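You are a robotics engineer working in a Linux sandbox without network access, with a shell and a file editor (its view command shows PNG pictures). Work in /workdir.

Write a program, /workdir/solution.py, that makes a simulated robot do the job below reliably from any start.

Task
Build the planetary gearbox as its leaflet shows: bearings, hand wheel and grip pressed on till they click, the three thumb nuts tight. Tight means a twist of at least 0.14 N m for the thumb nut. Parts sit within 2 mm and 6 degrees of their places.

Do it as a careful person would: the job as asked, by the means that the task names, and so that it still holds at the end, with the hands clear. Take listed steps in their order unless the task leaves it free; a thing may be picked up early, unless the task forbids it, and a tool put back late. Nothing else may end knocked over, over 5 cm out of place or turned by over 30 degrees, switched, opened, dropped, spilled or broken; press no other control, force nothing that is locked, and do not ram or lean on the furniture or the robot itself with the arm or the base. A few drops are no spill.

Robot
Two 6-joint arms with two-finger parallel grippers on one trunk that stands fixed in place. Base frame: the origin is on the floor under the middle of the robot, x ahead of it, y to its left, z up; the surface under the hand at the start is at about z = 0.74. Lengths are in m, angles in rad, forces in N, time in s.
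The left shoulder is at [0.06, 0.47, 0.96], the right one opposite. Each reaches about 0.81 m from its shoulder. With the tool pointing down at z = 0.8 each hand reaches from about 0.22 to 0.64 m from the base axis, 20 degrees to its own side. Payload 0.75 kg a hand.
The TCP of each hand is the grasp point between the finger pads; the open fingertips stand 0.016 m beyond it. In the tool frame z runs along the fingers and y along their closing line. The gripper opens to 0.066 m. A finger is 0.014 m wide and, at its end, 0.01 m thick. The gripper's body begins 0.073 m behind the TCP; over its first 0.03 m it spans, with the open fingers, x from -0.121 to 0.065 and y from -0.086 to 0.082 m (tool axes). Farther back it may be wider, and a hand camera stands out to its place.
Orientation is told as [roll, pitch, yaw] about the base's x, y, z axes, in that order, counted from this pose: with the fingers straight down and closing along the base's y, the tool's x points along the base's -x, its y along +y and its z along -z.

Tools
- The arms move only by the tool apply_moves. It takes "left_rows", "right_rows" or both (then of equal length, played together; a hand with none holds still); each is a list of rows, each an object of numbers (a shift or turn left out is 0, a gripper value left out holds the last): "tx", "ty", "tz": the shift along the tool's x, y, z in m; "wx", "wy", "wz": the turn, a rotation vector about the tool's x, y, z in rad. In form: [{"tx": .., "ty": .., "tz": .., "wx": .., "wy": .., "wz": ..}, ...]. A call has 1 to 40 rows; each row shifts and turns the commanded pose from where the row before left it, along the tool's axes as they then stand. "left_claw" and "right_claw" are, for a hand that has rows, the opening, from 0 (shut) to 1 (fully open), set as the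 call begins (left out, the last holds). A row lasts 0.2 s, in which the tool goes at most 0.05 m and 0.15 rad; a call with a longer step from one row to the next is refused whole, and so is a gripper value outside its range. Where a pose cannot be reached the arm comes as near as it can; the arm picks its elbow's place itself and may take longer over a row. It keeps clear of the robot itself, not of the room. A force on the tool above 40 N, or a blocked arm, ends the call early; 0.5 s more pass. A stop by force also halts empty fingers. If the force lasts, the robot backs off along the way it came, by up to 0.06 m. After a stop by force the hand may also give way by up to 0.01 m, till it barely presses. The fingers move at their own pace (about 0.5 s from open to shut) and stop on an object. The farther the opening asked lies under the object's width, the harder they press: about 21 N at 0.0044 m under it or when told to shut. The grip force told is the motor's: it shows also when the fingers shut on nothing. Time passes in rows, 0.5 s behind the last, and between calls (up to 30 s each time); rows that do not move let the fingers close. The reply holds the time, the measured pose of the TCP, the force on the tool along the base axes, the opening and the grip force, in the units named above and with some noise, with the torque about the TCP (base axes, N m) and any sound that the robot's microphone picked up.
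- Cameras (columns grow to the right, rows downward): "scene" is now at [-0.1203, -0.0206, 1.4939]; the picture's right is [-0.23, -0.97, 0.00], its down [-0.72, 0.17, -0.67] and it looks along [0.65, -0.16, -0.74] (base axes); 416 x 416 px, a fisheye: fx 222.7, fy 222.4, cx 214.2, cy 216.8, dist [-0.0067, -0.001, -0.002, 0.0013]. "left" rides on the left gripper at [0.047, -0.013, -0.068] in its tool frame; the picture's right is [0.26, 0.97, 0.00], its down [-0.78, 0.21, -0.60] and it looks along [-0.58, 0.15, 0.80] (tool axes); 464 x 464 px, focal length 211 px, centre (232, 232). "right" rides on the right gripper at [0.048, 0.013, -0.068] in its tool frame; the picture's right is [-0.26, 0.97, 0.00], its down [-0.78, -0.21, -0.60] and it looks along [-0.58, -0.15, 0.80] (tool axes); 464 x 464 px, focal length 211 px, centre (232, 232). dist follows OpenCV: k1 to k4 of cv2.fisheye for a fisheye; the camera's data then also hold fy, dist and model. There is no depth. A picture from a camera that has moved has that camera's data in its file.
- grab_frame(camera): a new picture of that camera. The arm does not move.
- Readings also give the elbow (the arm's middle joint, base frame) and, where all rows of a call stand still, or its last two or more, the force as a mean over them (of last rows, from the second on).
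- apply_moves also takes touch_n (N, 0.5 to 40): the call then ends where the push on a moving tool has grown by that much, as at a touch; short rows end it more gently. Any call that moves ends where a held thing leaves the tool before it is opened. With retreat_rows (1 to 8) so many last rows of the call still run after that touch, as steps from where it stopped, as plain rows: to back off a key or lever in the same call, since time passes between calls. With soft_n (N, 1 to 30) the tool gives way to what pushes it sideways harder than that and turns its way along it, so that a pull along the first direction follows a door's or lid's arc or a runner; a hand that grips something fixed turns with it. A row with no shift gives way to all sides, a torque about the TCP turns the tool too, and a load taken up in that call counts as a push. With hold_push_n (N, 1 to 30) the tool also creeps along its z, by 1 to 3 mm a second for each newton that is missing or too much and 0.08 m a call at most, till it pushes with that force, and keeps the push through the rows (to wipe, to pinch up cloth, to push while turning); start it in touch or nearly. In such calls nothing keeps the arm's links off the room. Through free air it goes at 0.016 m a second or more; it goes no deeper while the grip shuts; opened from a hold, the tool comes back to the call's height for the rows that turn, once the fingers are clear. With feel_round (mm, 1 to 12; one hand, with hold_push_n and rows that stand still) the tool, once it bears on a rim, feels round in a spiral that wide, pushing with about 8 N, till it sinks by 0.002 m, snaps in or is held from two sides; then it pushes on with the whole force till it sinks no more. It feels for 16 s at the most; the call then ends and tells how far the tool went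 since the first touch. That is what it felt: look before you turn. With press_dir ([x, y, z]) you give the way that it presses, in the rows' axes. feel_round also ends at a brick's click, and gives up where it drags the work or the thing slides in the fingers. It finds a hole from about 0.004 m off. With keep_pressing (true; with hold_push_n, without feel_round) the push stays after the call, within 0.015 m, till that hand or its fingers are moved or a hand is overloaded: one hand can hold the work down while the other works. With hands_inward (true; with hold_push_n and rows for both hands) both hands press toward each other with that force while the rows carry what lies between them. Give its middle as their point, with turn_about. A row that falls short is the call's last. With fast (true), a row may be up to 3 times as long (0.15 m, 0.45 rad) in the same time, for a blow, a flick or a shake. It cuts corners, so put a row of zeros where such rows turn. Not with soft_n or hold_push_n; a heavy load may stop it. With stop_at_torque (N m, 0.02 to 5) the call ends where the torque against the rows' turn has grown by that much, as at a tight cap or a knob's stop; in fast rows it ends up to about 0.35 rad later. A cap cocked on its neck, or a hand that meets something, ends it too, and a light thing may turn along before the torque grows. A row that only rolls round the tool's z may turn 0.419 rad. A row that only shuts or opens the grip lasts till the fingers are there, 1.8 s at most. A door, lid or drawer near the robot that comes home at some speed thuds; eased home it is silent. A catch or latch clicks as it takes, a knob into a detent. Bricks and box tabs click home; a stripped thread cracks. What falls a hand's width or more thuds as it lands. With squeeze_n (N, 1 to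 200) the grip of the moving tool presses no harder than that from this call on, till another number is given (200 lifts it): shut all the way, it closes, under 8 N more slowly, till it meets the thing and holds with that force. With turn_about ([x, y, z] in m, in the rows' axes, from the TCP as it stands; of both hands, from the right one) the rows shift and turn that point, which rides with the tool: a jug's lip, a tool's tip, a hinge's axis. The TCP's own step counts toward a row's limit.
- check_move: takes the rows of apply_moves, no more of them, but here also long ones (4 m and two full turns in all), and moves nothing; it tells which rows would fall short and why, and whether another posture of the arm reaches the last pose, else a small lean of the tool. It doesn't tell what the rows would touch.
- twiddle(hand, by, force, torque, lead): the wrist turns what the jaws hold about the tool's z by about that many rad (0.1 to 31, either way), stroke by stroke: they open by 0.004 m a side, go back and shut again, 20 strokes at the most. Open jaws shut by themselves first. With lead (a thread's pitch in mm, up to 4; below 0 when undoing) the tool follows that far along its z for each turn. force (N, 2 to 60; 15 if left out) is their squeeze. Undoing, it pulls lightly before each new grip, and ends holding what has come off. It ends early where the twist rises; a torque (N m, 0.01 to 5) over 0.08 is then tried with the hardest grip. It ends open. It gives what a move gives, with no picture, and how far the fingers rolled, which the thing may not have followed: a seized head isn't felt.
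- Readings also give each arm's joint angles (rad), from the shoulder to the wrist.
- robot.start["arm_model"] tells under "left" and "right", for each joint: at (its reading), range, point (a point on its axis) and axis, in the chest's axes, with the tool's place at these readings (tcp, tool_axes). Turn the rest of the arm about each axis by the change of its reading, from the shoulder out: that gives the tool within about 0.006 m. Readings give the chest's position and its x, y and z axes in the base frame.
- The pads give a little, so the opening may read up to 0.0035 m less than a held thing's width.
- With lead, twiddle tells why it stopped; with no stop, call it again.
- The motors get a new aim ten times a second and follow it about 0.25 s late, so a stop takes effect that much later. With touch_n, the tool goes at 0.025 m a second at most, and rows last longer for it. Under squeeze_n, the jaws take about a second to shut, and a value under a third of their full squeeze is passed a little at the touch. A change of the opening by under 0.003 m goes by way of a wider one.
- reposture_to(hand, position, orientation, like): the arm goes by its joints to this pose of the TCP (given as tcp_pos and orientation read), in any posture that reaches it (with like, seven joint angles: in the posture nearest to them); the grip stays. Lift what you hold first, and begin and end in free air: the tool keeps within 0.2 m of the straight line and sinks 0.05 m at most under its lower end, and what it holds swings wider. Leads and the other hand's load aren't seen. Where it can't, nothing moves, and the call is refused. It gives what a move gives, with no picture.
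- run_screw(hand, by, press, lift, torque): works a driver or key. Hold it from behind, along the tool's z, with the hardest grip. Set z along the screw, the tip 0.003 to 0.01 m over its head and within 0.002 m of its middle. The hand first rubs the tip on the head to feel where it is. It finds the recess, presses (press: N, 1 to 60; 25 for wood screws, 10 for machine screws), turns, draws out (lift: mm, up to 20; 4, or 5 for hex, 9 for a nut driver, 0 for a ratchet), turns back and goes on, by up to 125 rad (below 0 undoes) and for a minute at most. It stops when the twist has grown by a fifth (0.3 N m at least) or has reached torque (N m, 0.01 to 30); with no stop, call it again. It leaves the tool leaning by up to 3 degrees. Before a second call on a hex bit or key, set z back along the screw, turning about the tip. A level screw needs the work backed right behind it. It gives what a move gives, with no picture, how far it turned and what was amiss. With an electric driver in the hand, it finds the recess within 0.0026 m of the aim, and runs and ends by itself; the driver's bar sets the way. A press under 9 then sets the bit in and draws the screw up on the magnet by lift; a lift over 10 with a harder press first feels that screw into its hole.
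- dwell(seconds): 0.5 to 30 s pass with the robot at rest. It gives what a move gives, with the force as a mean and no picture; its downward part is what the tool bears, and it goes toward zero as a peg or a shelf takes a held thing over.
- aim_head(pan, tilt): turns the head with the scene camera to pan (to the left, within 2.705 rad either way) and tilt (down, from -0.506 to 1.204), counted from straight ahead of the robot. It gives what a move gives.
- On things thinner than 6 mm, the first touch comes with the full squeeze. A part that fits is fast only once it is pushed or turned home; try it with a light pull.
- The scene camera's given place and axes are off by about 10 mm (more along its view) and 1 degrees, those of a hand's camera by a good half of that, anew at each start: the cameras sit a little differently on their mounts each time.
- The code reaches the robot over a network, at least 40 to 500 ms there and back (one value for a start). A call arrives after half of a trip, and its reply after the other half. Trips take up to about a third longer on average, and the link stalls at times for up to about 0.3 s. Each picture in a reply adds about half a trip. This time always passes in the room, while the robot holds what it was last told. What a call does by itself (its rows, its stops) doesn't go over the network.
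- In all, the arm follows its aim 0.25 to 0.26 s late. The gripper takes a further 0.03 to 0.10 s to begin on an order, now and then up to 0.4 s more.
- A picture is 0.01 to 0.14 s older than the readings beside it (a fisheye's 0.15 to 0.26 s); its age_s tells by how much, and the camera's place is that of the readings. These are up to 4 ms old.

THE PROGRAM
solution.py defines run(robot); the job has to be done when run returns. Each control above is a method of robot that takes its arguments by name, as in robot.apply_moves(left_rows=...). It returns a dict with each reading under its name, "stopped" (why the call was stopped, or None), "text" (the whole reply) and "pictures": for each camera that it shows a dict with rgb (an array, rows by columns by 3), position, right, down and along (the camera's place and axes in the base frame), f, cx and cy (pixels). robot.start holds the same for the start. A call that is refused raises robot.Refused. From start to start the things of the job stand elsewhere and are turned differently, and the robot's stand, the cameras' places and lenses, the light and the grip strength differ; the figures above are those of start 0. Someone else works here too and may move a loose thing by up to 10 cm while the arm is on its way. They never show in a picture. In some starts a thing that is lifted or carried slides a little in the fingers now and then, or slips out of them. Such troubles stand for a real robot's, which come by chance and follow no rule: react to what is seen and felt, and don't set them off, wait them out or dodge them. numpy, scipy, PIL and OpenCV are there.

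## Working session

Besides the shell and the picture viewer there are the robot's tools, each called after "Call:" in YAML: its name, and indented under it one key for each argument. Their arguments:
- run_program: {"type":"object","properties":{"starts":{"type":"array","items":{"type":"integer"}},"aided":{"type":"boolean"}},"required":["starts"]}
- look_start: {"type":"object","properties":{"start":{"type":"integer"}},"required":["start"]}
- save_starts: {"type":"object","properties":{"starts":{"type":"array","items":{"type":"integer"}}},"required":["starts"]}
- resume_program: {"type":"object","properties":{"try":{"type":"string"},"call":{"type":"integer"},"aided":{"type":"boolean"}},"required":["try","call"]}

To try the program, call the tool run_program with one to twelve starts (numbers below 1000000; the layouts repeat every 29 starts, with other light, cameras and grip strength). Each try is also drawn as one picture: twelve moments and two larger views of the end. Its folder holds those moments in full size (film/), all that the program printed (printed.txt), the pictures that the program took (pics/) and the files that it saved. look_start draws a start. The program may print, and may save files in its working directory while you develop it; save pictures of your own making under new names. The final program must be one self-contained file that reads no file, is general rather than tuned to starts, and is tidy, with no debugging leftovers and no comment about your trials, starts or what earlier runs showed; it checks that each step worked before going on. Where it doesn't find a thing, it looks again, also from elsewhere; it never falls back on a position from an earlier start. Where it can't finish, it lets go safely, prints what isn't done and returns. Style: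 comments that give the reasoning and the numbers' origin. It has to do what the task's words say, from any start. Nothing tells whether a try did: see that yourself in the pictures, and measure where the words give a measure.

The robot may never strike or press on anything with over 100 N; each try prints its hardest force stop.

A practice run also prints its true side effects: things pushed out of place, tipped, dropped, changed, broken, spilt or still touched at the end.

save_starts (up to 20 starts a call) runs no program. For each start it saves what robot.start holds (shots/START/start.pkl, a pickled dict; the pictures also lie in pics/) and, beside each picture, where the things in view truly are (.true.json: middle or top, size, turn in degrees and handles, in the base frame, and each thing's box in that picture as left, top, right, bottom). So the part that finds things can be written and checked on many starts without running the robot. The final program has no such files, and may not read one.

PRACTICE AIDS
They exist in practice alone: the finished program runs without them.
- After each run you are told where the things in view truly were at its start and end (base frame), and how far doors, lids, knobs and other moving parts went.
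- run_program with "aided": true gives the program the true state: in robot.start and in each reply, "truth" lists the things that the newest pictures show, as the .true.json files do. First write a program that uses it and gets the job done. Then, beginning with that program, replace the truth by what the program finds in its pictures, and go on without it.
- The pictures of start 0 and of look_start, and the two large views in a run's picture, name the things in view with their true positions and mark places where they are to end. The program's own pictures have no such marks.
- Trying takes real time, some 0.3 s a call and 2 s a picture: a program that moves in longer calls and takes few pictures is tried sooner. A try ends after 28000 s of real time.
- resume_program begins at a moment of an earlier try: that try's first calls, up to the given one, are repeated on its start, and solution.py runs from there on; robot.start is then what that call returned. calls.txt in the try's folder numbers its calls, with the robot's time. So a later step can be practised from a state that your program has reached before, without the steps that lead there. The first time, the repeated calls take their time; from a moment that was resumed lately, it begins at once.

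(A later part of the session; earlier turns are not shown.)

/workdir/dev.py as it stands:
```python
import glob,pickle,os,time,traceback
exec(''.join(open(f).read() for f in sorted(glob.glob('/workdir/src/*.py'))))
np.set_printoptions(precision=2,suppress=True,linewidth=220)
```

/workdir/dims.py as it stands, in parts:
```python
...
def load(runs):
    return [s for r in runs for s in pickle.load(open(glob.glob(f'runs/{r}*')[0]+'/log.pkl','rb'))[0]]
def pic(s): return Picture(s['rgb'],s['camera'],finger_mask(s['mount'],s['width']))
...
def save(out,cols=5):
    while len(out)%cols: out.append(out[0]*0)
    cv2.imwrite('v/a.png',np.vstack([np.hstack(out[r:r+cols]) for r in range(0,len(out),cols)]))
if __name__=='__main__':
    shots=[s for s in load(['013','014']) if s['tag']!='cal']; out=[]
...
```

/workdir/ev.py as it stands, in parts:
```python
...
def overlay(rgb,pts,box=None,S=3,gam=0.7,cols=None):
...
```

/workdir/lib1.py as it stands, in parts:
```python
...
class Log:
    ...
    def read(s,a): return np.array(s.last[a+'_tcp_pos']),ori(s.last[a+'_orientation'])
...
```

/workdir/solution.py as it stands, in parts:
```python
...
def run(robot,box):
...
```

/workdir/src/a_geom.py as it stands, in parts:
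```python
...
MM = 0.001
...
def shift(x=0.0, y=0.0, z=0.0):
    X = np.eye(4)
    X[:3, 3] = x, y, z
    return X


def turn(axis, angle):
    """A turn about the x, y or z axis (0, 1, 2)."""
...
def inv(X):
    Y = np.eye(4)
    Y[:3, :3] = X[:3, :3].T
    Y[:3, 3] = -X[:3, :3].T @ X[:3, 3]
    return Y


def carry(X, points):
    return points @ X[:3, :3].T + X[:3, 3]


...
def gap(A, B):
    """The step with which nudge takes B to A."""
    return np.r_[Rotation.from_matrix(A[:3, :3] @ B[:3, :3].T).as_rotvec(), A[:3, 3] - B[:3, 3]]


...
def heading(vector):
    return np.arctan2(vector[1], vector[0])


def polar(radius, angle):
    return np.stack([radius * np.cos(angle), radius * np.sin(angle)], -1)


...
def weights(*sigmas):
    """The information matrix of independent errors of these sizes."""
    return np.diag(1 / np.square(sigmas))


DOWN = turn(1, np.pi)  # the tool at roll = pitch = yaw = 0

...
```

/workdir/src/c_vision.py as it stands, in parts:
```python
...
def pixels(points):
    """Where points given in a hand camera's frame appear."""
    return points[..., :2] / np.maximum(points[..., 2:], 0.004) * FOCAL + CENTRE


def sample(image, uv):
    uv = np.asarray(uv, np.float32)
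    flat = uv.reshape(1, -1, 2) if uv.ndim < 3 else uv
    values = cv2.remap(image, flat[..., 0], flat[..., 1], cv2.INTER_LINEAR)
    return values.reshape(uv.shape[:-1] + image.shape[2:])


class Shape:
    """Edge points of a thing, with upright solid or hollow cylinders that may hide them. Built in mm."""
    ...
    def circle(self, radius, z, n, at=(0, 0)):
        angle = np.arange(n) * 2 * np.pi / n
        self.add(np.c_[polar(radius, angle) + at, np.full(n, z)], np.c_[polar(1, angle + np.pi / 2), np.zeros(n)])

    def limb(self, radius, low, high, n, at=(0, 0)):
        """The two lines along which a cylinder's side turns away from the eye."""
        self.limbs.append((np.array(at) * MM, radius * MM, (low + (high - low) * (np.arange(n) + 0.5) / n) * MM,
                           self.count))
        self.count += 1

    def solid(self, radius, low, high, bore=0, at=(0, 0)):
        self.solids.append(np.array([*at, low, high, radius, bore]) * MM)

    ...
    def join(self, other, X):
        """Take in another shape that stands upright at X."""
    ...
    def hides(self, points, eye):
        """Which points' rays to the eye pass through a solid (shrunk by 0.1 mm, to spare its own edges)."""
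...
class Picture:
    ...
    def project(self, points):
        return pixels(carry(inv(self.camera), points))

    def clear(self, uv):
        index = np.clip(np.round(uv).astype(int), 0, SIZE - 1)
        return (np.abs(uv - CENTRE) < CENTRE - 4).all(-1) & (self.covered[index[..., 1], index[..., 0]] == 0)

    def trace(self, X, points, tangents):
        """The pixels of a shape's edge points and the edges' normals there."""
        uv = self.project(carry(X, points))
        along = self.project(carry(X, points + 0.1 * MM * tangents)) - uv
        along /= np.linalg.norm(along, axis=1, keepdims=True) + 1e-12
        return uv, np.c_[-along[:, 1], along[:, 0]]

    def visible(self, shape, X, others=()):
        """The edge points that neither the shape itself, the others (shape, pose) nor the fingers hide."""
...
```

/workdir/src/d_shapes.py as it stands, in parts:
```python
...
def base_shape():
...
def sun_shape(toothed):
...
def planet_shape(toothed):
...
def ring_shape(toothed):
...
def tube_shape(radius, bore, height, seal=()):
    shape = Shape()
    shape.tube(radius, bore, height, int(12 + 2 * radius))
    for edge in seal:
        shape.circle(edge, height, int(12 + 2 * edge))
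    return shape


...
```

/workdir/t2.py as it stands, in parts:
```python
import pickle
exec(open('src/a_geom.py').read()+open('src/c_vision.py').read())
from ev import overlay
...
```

View /workdir/v/a.png

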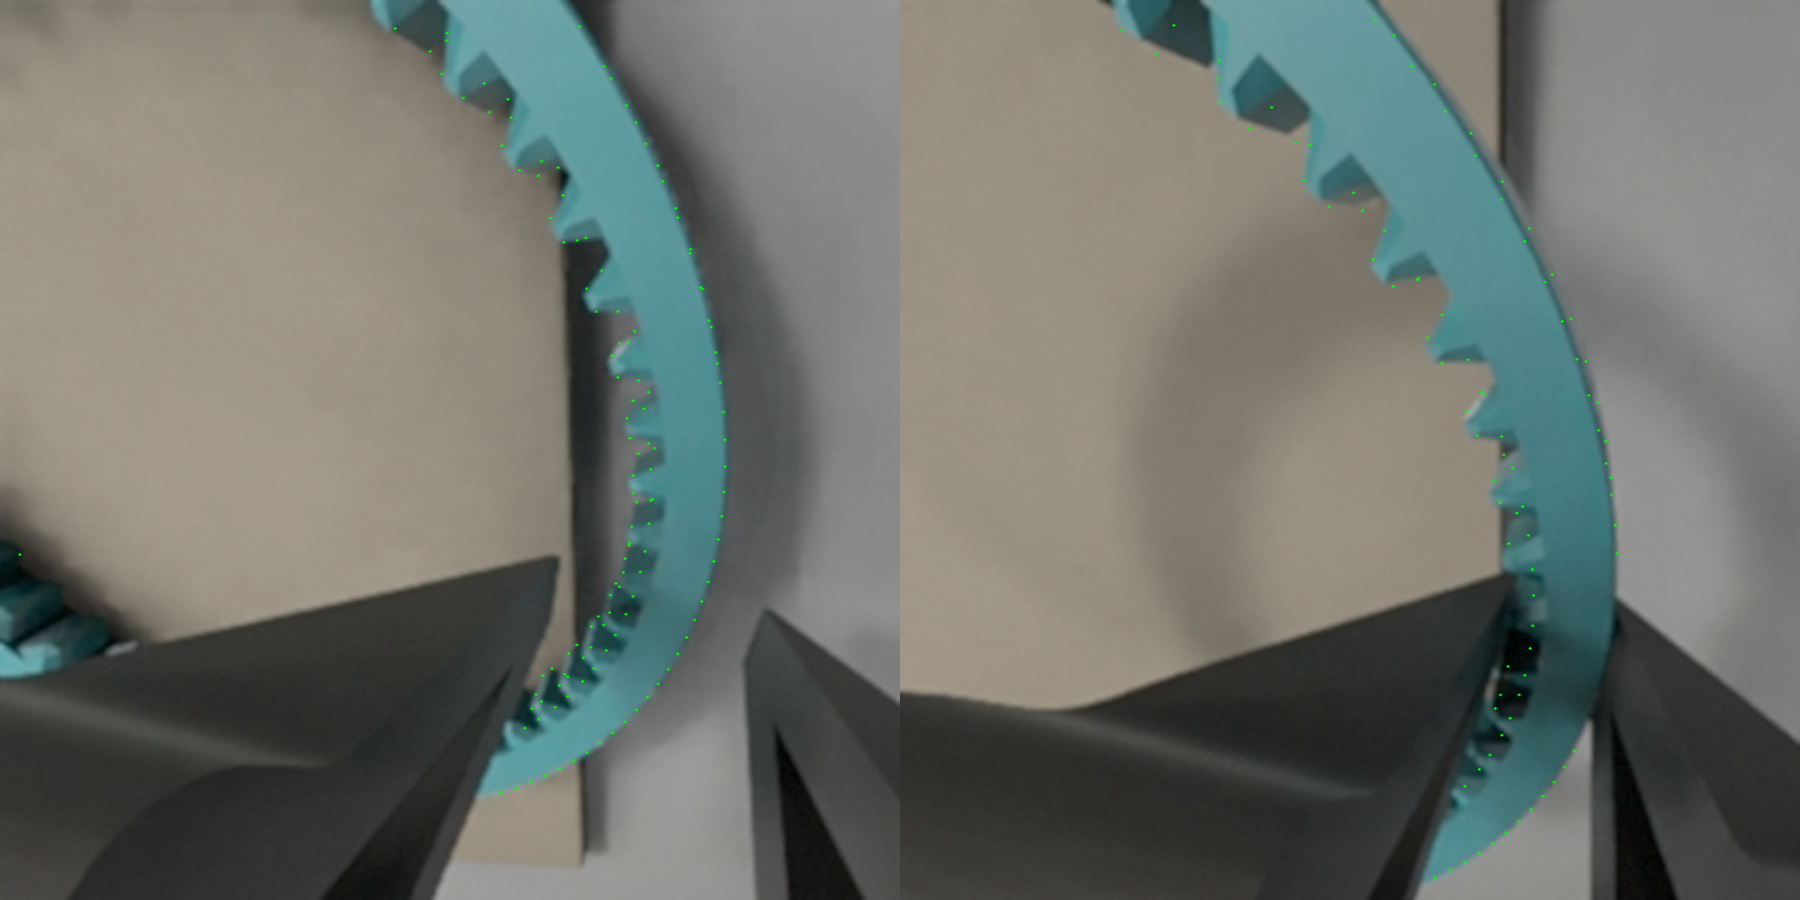

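```bash
cd /workdir && python3 - <<'E'
s=open('src/a_geom.py').read()
s=s.replace('''DOWN = turn''','''def weights_in(frame, X, *sigmas):
    """The same for a nudge of X, where the errors are turns about and shifts along the axes of frame."""
    A = np.eye(6)
    A[3:, :3] = np.cross(np.eye(3), (frame - X)[:3, 3]).T
    A = np.kron(np.eye(2), frame[:3, :3].T) @ A
    return A.T @ weights(*sigmas) @ A


DOWN = turn''')
open('src/a_geom.py','w').write(s)
E
cat > d4.py <<'E'
from dims import *
SHP={'sun':sun_shape(True),'planet':planet_shape(True),'bearing':tube_shape(10.9,4.25,7,(9.23,5.77)),'spacer':tube_shape(7,4.4,16),'ring':ring_shape(False)}
PL={'sun':sun_shape(False),'planet':planet_shape(False),'bearing':SHP['bearing'],'spacer':SHP['spacer'],'ring':SHP['ring']}
def kind(t): return next((k for k in SHP if k in t['name'] and not(k=='ring' and 'bear' in t['name'])),None)
def tp(t): return shift(*t['centre'][:2],t['foot_top_z'][0])@turn(2,np.radians(t['yaw']))
out=[]
for run in('017_start29','017_start0','017_start58'):
  for s in load([run]):
    k=s['tag'].split()[0]
    if s['tag'].endswith(('above','again')):
        P=pic(s); B=s['B']; t=min([t for t in s['truth'] if kind(t)==k],key=lambda t:np.linalg.norm(t['centre']-s['tool'][:3,3]))
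        asm=base_shape()
        for u in s['truth']:
            if u is not t and kind(u) and np.linalg.norm(u['centre'][:2]-B[:2,3])<.045 and u['tilt']<2:
                c=carry(inv(B),tp(u)[:3,3]); at=min(np.vstack([POSTS*MM,[0,0]]),key=lambda p:np.linalg.norm(p-c[:2]))
                if np.linalg.norm(at-c[:2])<.003: asm.join(PL[kind(u)],shift(*at,{'bearing':.0205}.get(kind(u),c[2].round(3))))
        X=tp(t); pad=s['tool']@shift(*PAD); t0=time.time()
        if k=='ring': loc=inv(s['tool'])@X; loc[1,3]=np.sign(loc[1,3])*.0612; X=s['tool']@loc
        else: loc=inv(s['tool'])@X; loc[1,3]=0; X=s['tool']@loc
        f=P.fit(SHP[k],X,weights_in(pad,X,.015,.04,.1,.002,.0003,.0015),(8,6,4,3,2,2))
        g=P.fit(asm,B,weights(.004,.004,.03,.003,.003,.0006),(6,4,3,2,2),others=[(PL[k],f.pose)])
        b=[u for u in s['truth'] if u['name']=='gearbox base'][0]; C=np.linalg.inv(f.information+weights_in(pad,X,.015,.04,.1,.002,.0003,.0015))
        print(run[9:],s['n'],s['side'][0],k,'held %.2f %d'%(f.share,f.seen),'tilt',np.degrees(f.pose[:2,2]).round(1),t['tilt'],'base %.2f %d'%(g.share,g.seen),(gap(g.pose,B)*1e3).round(1),'rel err',((f.pose[:3,3]-g.pose[:3,3]-tp(t)[:3,3]+tp(b)[:3,3])*1e3).round(1),'sd',(np.sqrt(np.diag(C))*1e3).round(1)[[0,1,3,4,5]],'%.2f'%(time.time()-t0))
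        if run=='017_start29' and s['n'] in(257,332,366) or run=='017_start0' and s['n']==266:
            out.append(overlay(P.rgb,[P.project(carry(f.pose,P.visible(SHP[k],f.pose)[0])),P.project(carry(g.pose,P.visible(asm,g.pose,[(PL[k],f.pose)])[0]))],(0,0,464,300),2,.7))
save(out,2)
E
python3 d4.py
```

```text
29 90 l sun held 0.74 104 tilt [-0.5  1.1] 0 base 0.84 146 [ 2.7 -1.   0.8 -0.4  0.2  0.4] rel err [-0.6 -0.3  2.2] sd [7.4 7.1 0.1 0.1 0.4] 0.03
29 94 l sun held 0.74 103 tilt [-0.5  0.7] 0 base 0.87 145 [ 1.6 -2.  -1.2 -0.1  0.3  0.3] rel err [-0.7  0.2  1.7] sd [7.5 7.3 0.1 0.1 0.4] 0.03
29 124 r planet held 0.72 150 tilt [-0.1 -0.5] 0 base 0.65 121 [ 1.1 -0.4 -7.2  0.   0.6  1.4] rel err [-1.2 -0.6  0.5] sd [5.2 5.  0.2 0.2 0.2] 0.03
29 126 r planet held 0.72 149 tilt [ 0.1 -0.2] 0 base 0.76 118 [ -7.5  -2.5 -30.8   0.2   0.9  -0. ] rel err [-0.9 -1.1  0.8] sd [5.  4.9 0.2 0.2 0.2] 0.03
29 159 l planet held 0.67 151 tilt [0.4 0.2] 0 base 0.69 201 [ -2.8 -11.5 -18.6   0.6  -0.4  -0.6] rel err [-2.2  0.5  1.5] sd [4.6 4.7 0.1 0.2 0.2] 0.03
29 161 l planet held 0.69 152 tilt [0.2 0.1] 0 base 0.65 196 [ -1.8  -2.7 -16.    0.8  -0.6  -0. ] rel err [-1.7  1.1  1.7] sd [4.5 4.7 0.1 0.2 0.2] 0.03
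29 189 l planet held 0.67 154 tilt [0.6 0.6] 1 base 0.60 336 [ 14.8  -7.7 -13.5  -0.    0.4  -0.5] rel err [-0.4  0.4  1.1] sd [6.7 6.3 0.1 0.1 0.2] 0.04
29 219 r bearing held 0.89 88 tilt [-1.1 -1.1] 0 base 0.80 221 [-3.4 -2.1 -9.7  0.5  1.1  0.8] rel err [-0.2 -0.5 -0.8] sd [11.1  9.2  0.3  0.2  0.3] 0.03
29 257 r bearing held 0.86 88 tilt [ 1. -3.] 0 base 0.64 451 [-0.6 -2.6 14.2  0.6  0.3  1.1] rel err [-0.9  2.6 -1.7] sd [ 9.1 13.4  0.1  0.5  0.4] 0.04
29 295 l bearing held 0.97 91 tilt [-0.2  1.1] 1 base 0.79 408 [ 2.4 -5.8 -9.6  0.5  0.1  0.1] rel err [-0.3 -1.  -0.3] sd [7.6 8.4 0.2 0.4 0.3] 0.04
29 332 l ring held 0.89 38 tilt [-1.2 -1. ] 1 base 0.73 293 [-3.7 -0.1 -0.1 -0.5  0.7  0.7] rel err [ 0.5 -0.8  0.8] sd [ 5.3 12.   0.2  0.1  0.8] 0.03
29 337 l ring held 0.92 38 tilt [-1.1 -0.6] 1 base 0.70 276 [ 1.1 -8.3 -2.3  0.2  0.6  1.5] rel err [-0.3 -0.7 -0.1] sd [ 5.5 12.1  0.2  0.1  0.8] 0.03
29 366 r spacer held 0.68 28 tilt [-1.4  0.2] 0 base 0.83 447 [ 1.1  1.9 -2.4 -0.  -0.   0.1] rel err [ 1.9  0.  -0.8] sd [15.4 12.4  0.4  0.2  0.4] 0.04
29 368 r spacer held 0.74 31 tilt [1.4 0.1] 1 base 0.69 449 [ 1.4 10.8  3.9  0.2  1.   1.4] rel err [ 4.   0.8 -2.3] sd [15.8 14.   0.5  0.3  0.5] 0.04
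29 371 r spacer held 0.56 27 tilt [-1.4 -0. ] 1 base 0.83 448 [ 0.5  1.6  1.2 -0.3  1.   0.8] rel err [ 1.7 -0.2 -0.4] sd [15.9 13.2  0.5  0.2  0.5] 0.04
0 91 l sun held 0.79 95 tilt [-0.4  0.6] 1 base 0.83 138 [ 4.3 -0.5  1.2 -0.3  0.6  0. ] rel err [-1.1 -0.2  2.5] sd [7.1 6.6 0.1 0.1 0.4] 0.05
0 96 l sun held 0.85 95 tilt [-0.5  0.5] 0 base 0.82 136 [ 2.  -1.3 -0.2 -0.3  0.1  0.1] rel err [-0.8 -0.1  1.8] sd [6.8 6.5 0.1 0.1 0.3] 0.05
0 124 r planet held 0.82 156 tilt [ 0.1 -1.6] 1 base 0.84 124 [-1.4  4.8  9.4  0.4  0.8  0.1] rel err [-0.7 -0.5  1.3] sd [5.1 4.8 0.2 0.1 0.2] 0.03
0 129 r planet held 0.81 156 tilt [-0.1 -1.7] 1 base 0.81 124 [-1.3  3.7  7.7  0.4  0.9 -0.1] rel err [-1.7 -0.9  1.2] sd [5.  4.8 0.2 0.1 0.2] 0.03
0 133 r planet held 0.83 156 tilt [ 0.3 -1.1] 1 base 0.79 130 [-4.3  4.4  3.4  0.4  0.5 -0.3] rel err [-0.9 -0.4  0.5] sd [5.2 4.8 0.2 0.1 0.2] 0.05
0 167 l planet held 0.78 157 tilt [-0.   0.6] 0 base 0.70 175 [-1.9 -2.9 -5.2  0.7  0.1 -0.1] rel err [-2.3  1.4  2.5] sd [4.2 4.3 0.1 0.2 0.1] 0.04
0 170 l planet held 0.80 157 tilt [0.2 0.6] 0 base 0.72 166 [-0.1 -3.3 -5.4  1.1  0.1  0. ] rel err [-2.2  1.2  1.9] sd [4.1 4.3 0.1 0.2 0.1] 0.04
0 197 l planet held 0.75 154 tilt [ 0.9 -0.6] 0 base 0.62 298 [ 14.2 -11.4 -13.3  -0.4   0.3  -0.8] rel err [-1.1  0.9  2.4] sd [6.  5.9 0.1 0.1 0.2] 0.05
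0 227 r bearing held 0.90 81 tilt [-0.9 -0.9] 0 base 0.85 212 [-1.8  0.5 -7.3  0.5  1.  -0.1] rel err [-0.2 -0.2 -0.7] sd [11.9 10.3  0.4  0.2  0.4] 0.04
0 266 r bearing held 0.96 81 tilt [-0.6 -2.5] 1 base 0.62 371 [-1.  -2.5  3.3  0.4  0.  -0. ] rel err [-0.5  1.8 -0.6] sd [ 9.7 13.3  0.1  0.4  0.4] 0.04
0 306 l bearing held 0.98 90 tilt [-0.4  1.3] 1 base 0.69 325 [ 1.6 -1.3 -4.4  0.8  1.5  0.6] rel err [-0.1 -1.2 -0. ] sd [6.9 7.7 0.2 0.3 0.2] 0.04
0 341 l ring held 0.96 24 tilt [0.  0.9] 0 base 0.65 278 [ 3.6 -4.9  3.   0.4  0.4  1.2] rel err [-0.1 -0.7 -0.3] sd [14.7 16.2  0.3  0.2  1.2] 0.03
0 343 l ring held 0.96 26 tilt [0.1 0.4] 0 base 0.57 276 [ 1.6 -2.1  1.2 -0.3  0.7 -0. ] rel err [ 0.7 -0.8  0. ] sd [10.3 15.5  0.3  0.2  1.1] 0.03
58 92 l sun held 0.78 111 tilt [-0.5  0.8] 0 base 0.86 150 [ 0.4 -1.8  0.6 -0.2  0.3  0.2] rel err [-1.3  0.4  2.1] sd [6.  6.9 0.1 0.1 0.3] 0.03
58 119 r planet held 0.78 157 tilt [ 0.2 -0.6] 0 base 0.64 117 [-0.4  1.8 10.  -0.2  0.3  0.2] rel err [-1.  -0.8  0.2] sd [4.7 4.4 0.2 0.2 0.2] 0.03
58 152 l planet held 0.75 151 tilt [-0.1  0.4] 0 base 0.75 210 [-2.  -4.7 -4.4  0.7 -0.1  0.1] rel err [-1.8  1.   1.2] sd [4.3 4.2 0.1 0.2 0.2] 0.04
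58 155 l planet held 0.72 150 tilt [-0.1  0.3] 0 base 0.75 200 [-0.7 -5.6 -2.2  0.9 -0.3 -0. ] rel err [-2.1  0.3  1.3] sd [4.2 4.3 0.1 0.2 0.2] 0.03
58 157 l planet held 0.70 151 tilt [-0.3  0.2] 0 base 0.70 205 [-1.4 -5.  -0.9  0.7 -0.  -0. ] rel err [-2.2  0.7  1.3] sd [4.5 4.4 0.1 0.2 0.2] 0.04
58 186 l planet held 0.71 154 tilt [ 0.6 -0.1] 0 base 0.63 338 [  7.9  -4.9 -22.   -0.2  -0.   -0. ] rel err [-0.8  0.6  1.9] sd [6.5 5.9 0.2 0.1 0.2] 0.04
58 220 r bearing held 0.92 88 tilt [-1.  -2.2] 0 base 0.74 224 [-2.7 -1.1 -9.9  0.1  0.6 -0. ] rel err [ 0.4  0.2 -0.6] sd [11.  10.   0.3  0.2  0.3] 0.03
58 254 r bearing held 0.81 85 tilt [ 1.1 -3.5] 0 base 0.62 431 [  0.1  -5.5 -10.2   0.5  -0.3  -0.1] rel err [-0.7  3.3 -1.9] sd [ 8.8 13.7  0.1  0.4  0.3] 0.04
58 294 l bearing held 0.70 84 tilt [ 3.8 -1.6] 3 base 0.78 433 [  0.6  -4.9 -19.    0.7   0.2   0.5] rel err [-1.5  0.   0.4] sd [7.8 8.  0.3 0.4 0.3] 0.04
58 296 l bearing held 0.75 83 tilt [ 3.9 -1.3] 3 base 0.79 420 [  3.2  -4.7 -20.    0.8   0.2   0.8] rel err [-1.1 -0.9  0.2] sd [7.6 8.2 0.3 0.4 0.3] 0.04
58 337 l ring held 0.70 27 tilt [-0.5  2.1] 1 base 0.75 354 [ 2.8 -6.1  1.5 -0.2  0.8  0.8] rel err [ 0.2 -1.5  0.8] sd [10.1 15.9  0.3  0.2  1.1] 0.04
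58 340 l ring held 0.63 27 tilt [-0.2  2. ] 1 base 0.74 343 [ 3.2 -6.1  0.9 -0.1  1.   0.7] rel err [ 0.6 -0.8  0.5] sd [10.7 16.1  0.3  0.1  1.1] 0.04
```

View /workdir/v/a.png

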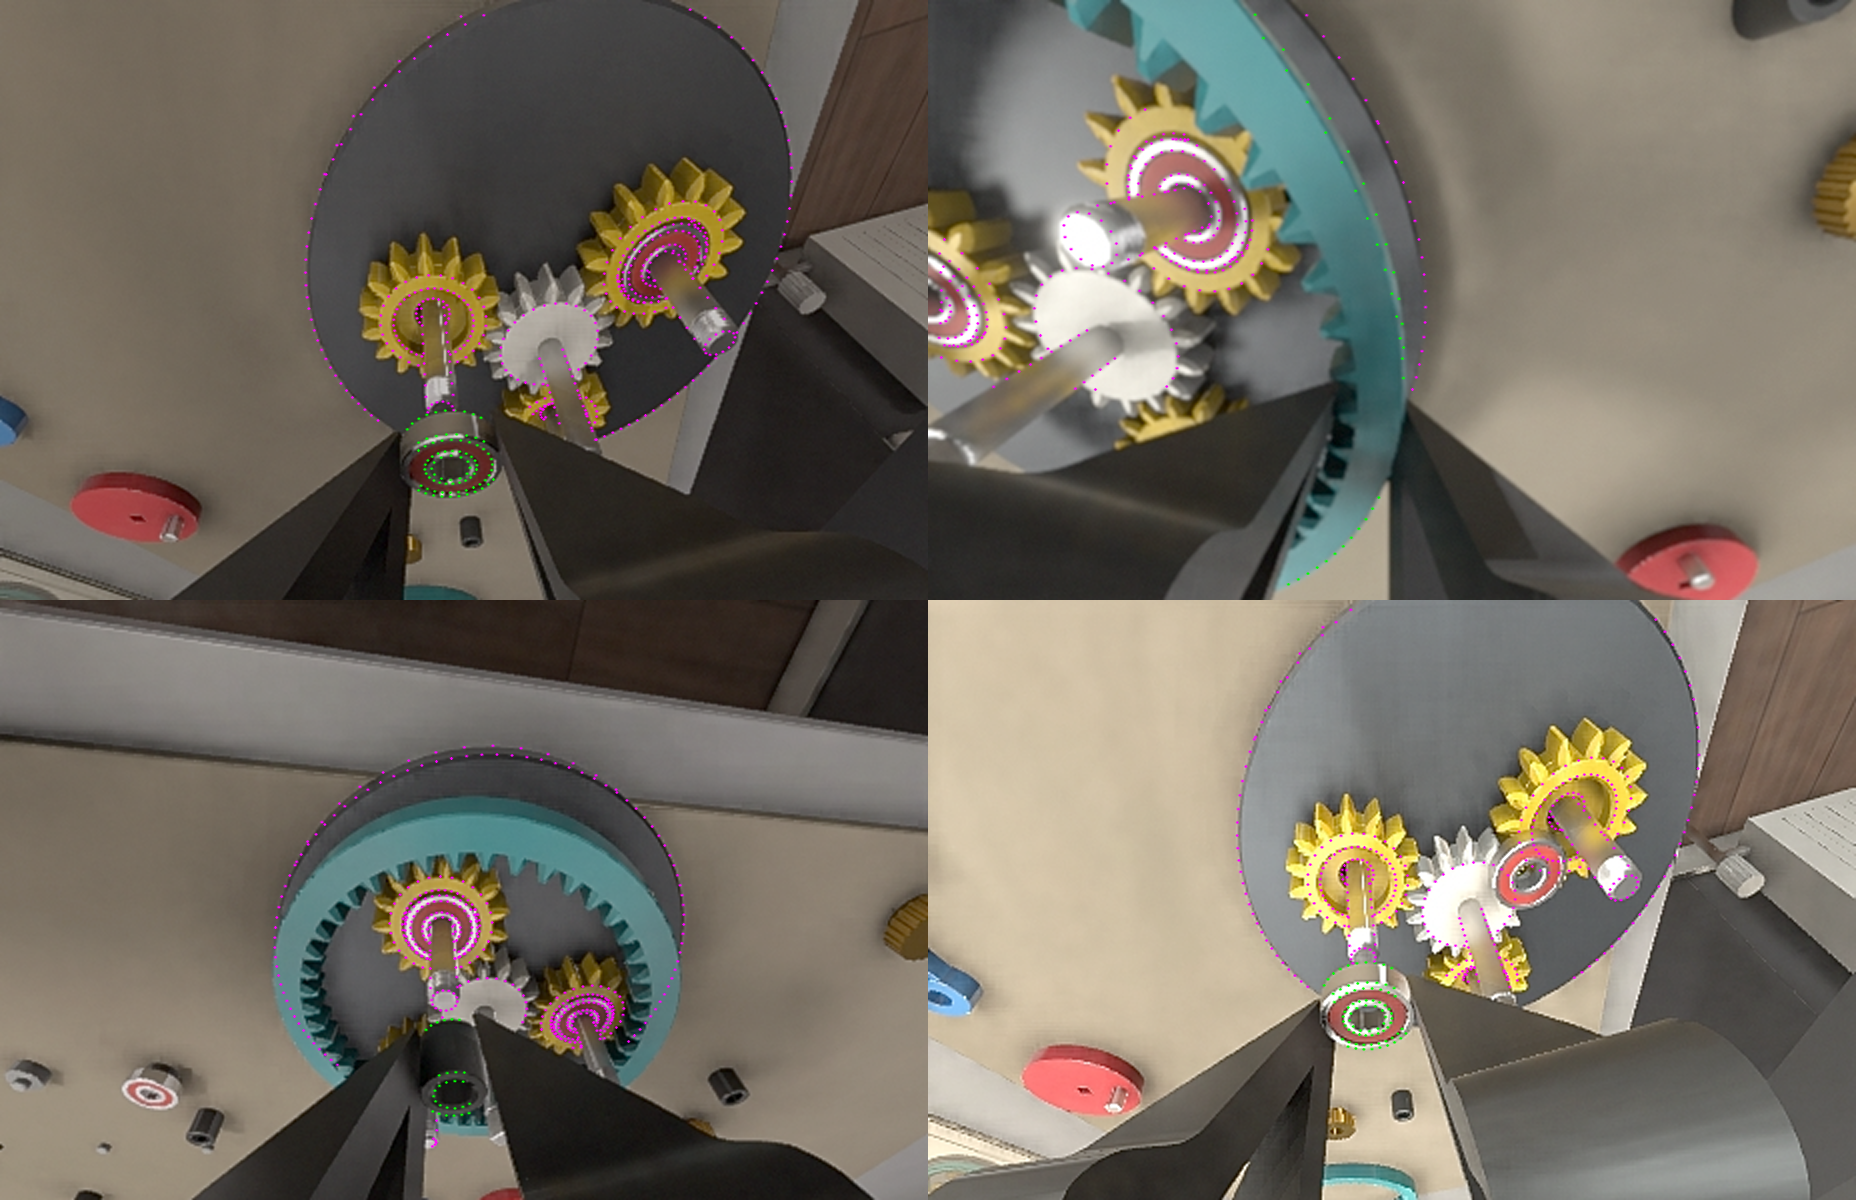

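```bash
cd /workdir && python3 - <<'E'
from dims import *
print(sorted({(round(p['f'],1),p['cx'],p['cy'],p['rgb'].shape) for k in range(20) for c,p in pickle.load(open(f'shots/{k}/start.pkl','rb'))['pictures'].items() if c!='scene'}))
print([ (round(p['f'],1),round(p['cx'],1),round(p['cy'],1)) for k in range(4) for c,p in pickle.load(open(f'shots/{k}/start.pkl','rb'))['pictures'].items() if c=='scene'])
out=[]
S=load(['017_start58']); 
def crop(s,pt,h,pts=None):
    P=pic(s); c=P.project(pt).astype(int); c=np.clip(c,h,464-h)
    return cv2.resize(overlay(P.rgb,[] if pts is None else [P.project(pts)],(c[0]-h,c[1]-h,c[0]+h,c[1]+h),300/h,.8),(600,600))
for s in S:
    if s['n'] in(343,):
        q=min(carry(s['B'],np.c_[POSTS*MM,np.full(3,.05)]),key=lambda p:np.linalg.norm(p-s['camera'][:3,3])); out.append(crop(s,q,60))
    if s['n'] in (152,):
        t=[t for t in s['truth'] if 'planet' in t['name'] and t['centre'][2]>.8][0]; X=shift(*t['centre'][:2],t['centre'][2]-.007)@turn(2,np.radians(t['yaw'])); sh=planet_shape(True)
        out.append(crop(s,np.array(t['centre']),60,carry(X,pic(s).visible(sh,X)[0])))
    if s['n'] in (254,): out.append(crop(s,s['tool'][:3,3]-[0,0,.025],50))
print([ (s['n'],s['tag']) for s in S if s['n']>330]); cv2.imwrite('v/a.png',np.hstack(out))
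E
```

```text
[(210.9, 232.0, 232.0, (464, 464, 3))]
[(222.7, 214.2, 216.8), (222.7, 214.2, 216.8), (222.7, 214.2, 216.8), (222.7, 214.2, 216.8)]
[(337, 'ring above'), (340, 'ring again'), (343, 'pushed'), (345, 'ring open'), (347, 'ring left')]
```

View /workdir/v/a.png

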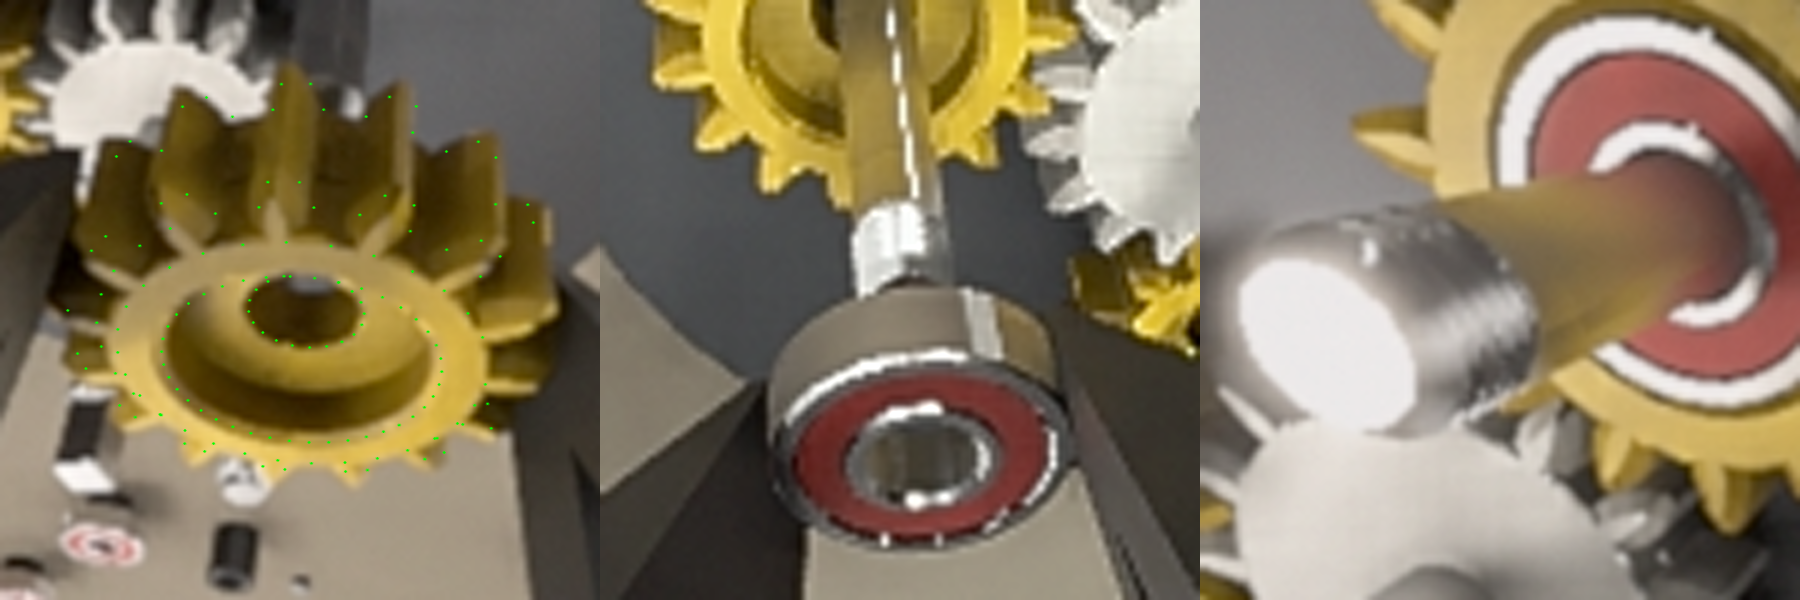

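```bash
cd /workdir && cat > tomo.py <<'E'
from dims import *
def circ(cs,solids=(),limbs=()):
    s=Shape()
    for r,z in cs: s.circle(r,z,int(12+2*r))
    for a in solids: s.solid(*a)
    for a in limbs: s.limb(*a)
    return s
def tomo(items,rs,zs,S=22):
    A=np.zeros((len(zs),len(rs))); N=A+1e-6; ang=np.arange(48)*np.pi/24
    for P,X,occ in items:
        for i,z in enumerate(zs):
            pts=np.concatenate([np.c_[polar(r,ang),np.full(48,z)] for r in rs])*MM; T=np.tile(np.c_[polar(1,ang+np.pi/2),np.zeros(48)],(len(rs),1))
            uv,n=P.trace(X,pts,T); ok=P.clear(uv)&~occ.hides(pts,carry(inv(X),P.camera[:3,3]))
            g=np.sqrt(np.square(sample(P.slope[0],uv)*n[:,:1]+sample(P.slope[1],uv)*n[:,1:]).mean(1)); g=g/(g+10)
            A[i]+=(g*ok).reshape(len(rs),48).sum(1); N[i]+=ok.reshape(len(rs),48).sum(1)
    M=A/(N+len(items)*2); im=cv2.applyColorMap(np.clip(M/M.max()*255,0,255).astype(np.uint8),cv2.COLORMAP_INFERNO)[::-1]; st=rs[1]-rs[0]
    im=cv2.resize(im,None,fx=S*st,fy=S*st,interpolation=cv2.INTER_CUBIC)
    for r in range(int(np.ceil(rs[0])),int(rs[-1])+1):
        for z in range(int(np.ceil(zs[0])),int(zs[-1])+1):
            p=(int((r-rs[0]+st/2)*S),int((zs[-1]-z+st/2)*S)); cv2.circle(im,p,1,(255,255,0),-1)
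            if z==int(np.ceil(zs[0]))+1 and r%2==0: cv2.putText(im,str(r),p,0,.4,(0,255,0))
            if r==int(np.ceil(rs[0])) and z%2==0: cv2.putText(im,str(z),p,0,.4,(0,255,0))
    from scipy.ndimage import maximum_filter
    pk=np.argwhere((M==maximum_filter(M,5))&(M>.45*M.max())); print(len(items),[(round(float(rs[j]),2),round(float(zs[i]),2),round(float(M[i,j]),2)) for i,j in pk])
    return im
def gather(shots,name,sh,h,dmax,n=40,test=lambda t:True):
    items=[]
    for s in shots:
        for t in s['truth']:
            if t['name'].startswith(name) and t['tilt']<1.5 and test(t):
                X=shift(*t['centre'][:2],t['centre'][2]-h/2*MM)
                if abs(X[2,3]-MAT)<.0012: X[2,3]=MAT
                c=carry(inv(s['camera']),np.array(t['centre']))
                if c[2]>.03 and np.linalg.norm(c)<dmax and (np.abs(pixels(c)-232)<200).all(): items.append((s,X))
    out=[]
    for s,X in [items[i] for i in np.random.default_rng(0).permutation(len(items))]:
        P=pic(s); ray=X[:3,3]+[0,0,h*MM]-P.camera[:3,3]; F=shift(*X[:3,3]+[0,0,h*MM])@turn(2,heading(ray))@turn(1,np.arccos(ray[2]/np.linalg.norm(ray)))
        f=P.fit(sh,X,weights_in(F,X,.006,.006,.006,.001,.001,.00003),(4,3,2,2))
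        if f.share>.65 and f.seen>25: out.append((P,f.pose))
        if len(out)>=n: break
    return out
def pad(ims):
    H=max(i.shape[0] for i in ims); return np.hstack([np.pad(i,((0,H-i.shape[0]),(0,6),(0,0))) for i in ims])
if __name__=='__main__':
    shots=load(['017_start29','017_start0','017_start58','013']); ims=[]; R=lambda a,b:np.arange(a,b,.2)
    sh=circ([(15.5,14),(11.74,14),(5.07,8)],[(15.4,0,14,11.74),(15.4,0,8,5.07)]); occ=circ([],[(15,0,13,12),(15,0,7,6)])
    ims.append(tomo([(*i,occ) for i in gather(shots,'planet',sh,14,.125,test=lambda t:t['centre'][2]!=.767)],R(3,18),R(4,17),30))
    sh=tube_shape(10.9,4.25,7,(9.23,5.77)); occ=circ([],[(10.2,.7,6,5)])
    ims.append(tomo([(*i,occ) for i in gather(shots,'ball',sh,7,.125,test=lambda t:t['centre'][2]>.79 or t['centre'][2]<.76)],R(2,13),R(-2,10),30))
    sh=tube_shape(7,4.4,16); occ=circ([],[(6.3,.7,15,5)])
    ims.append(tomo([(*i,occ) for i in gather(shots+load(['014','015']),'spacer',sh,16,.14)],R(2,10),R(-2,19),30))
    items=[]
    for s in shots:
        if s.get('B') is not None and s['tag']!='cal':
            for q in carry(s['B'],np.c_[POSTS*MM,np.zeros(3)]):
                X=shift(*q); top=q+[0,0,.061]; c=carry(inv(s['camera']),top)
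                if np.linalg.norm(c)<.095 and c[2]>.03 and np.linalg.norm(top[:2]-s['tool'][:2,3])>.02:
                    P=pic(s); ray=top-P.camera[:3,3]; F=shift(*top)@turn(2,heading(ray))@turn(1,np.arccos(ray[2]/np.linalg.norm(ray)))
                    f=P.fit(circ([(3.1,61)],[(3.8,12,60)],[(3.9,40,59,8)]),X,weights_in(F,X,.003,.003,.003,.001,.001,.00003),(6,4,3,2))
                    if f.share>.7 and f.seen>25: items.append((P,f.pose,circ([],[(3.2,12,59.5)])))
    ims.append(tomo(items[:50],R(1,7),R(48,64),30))
    cv2.imwrite('v/a.png',pad(ims))
E
time python3 tomo.py
```

```text
40 [(3.2, 4.4, 0.45), (6.0, 6.4, 0.5), (9.6, 7.0, 0.35), (5.2, 8.0, 0.68), (11.2, 8.0, 0.47), (7.4, 11.6, 0.38), (17.4, 11.8, 0.33), (12.0, 12.0, 0.57), (15.0, 12.6, 0.48), (11.2, 13.0, 0.58), (3.0, 13.2, 0.32), (15.4, 14.0, 0.55), (3.0, 14.6, 0.33), (13.0, 16.8, 0.36)]
35 [(9.2, -2.0, 0.41), (6.4, -1.8, 0.49), (2.0, -1.0, 0.46), (4.6, 0.2, 0.5), (2.0, 0.4, 0.48), (11.2, 0.8, 0.45), (3.6, 1.4, 0.51), (2.2, 3.0, 0.55), (12.8, 3.6, 0.4), (10.4, 5.8, 0.66), (4.2, 6.8, 0.73), (5.8, 7.0, 0.74), (9.2, 7.0, 0.75), (11.0, 7.0, 0.7), (5.2, 8.0, 0.68), (9.8, 8.0, 0.65), (7.0, 9.8, 0.56)]
11 [(9.6, -2.0, 0.32), (2.0, -0.4, 0.24), (6.8, -0.0, 0.53), (9.2, 0.2, 0.37), (3.0, 2.2, 0.28), (9.8, 3.8, 0.34), (2.0, 4.0, 0.29), (7.4, 7.8, 0.29), (2.6, 8.8, 0.28), (9.6, 10.0, 0.29), (7.6, 11.0, 0.3), (7.0, 15.8, 0.53), (4.6, 16.0, 0.51), (5.0, 17.2, 0.48)]
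31 [(4.2, 48.2, 0.34), (4.2, 49.8, 0.34), (4.0, 53.4, 0.52), (4.2, 57.0, 0.46), (4.0, 59.4, 0.52), (3.0, 61.0, 0.72)]
real	0m23.993s
user	0m22.016s
sys	0m2.140s
```

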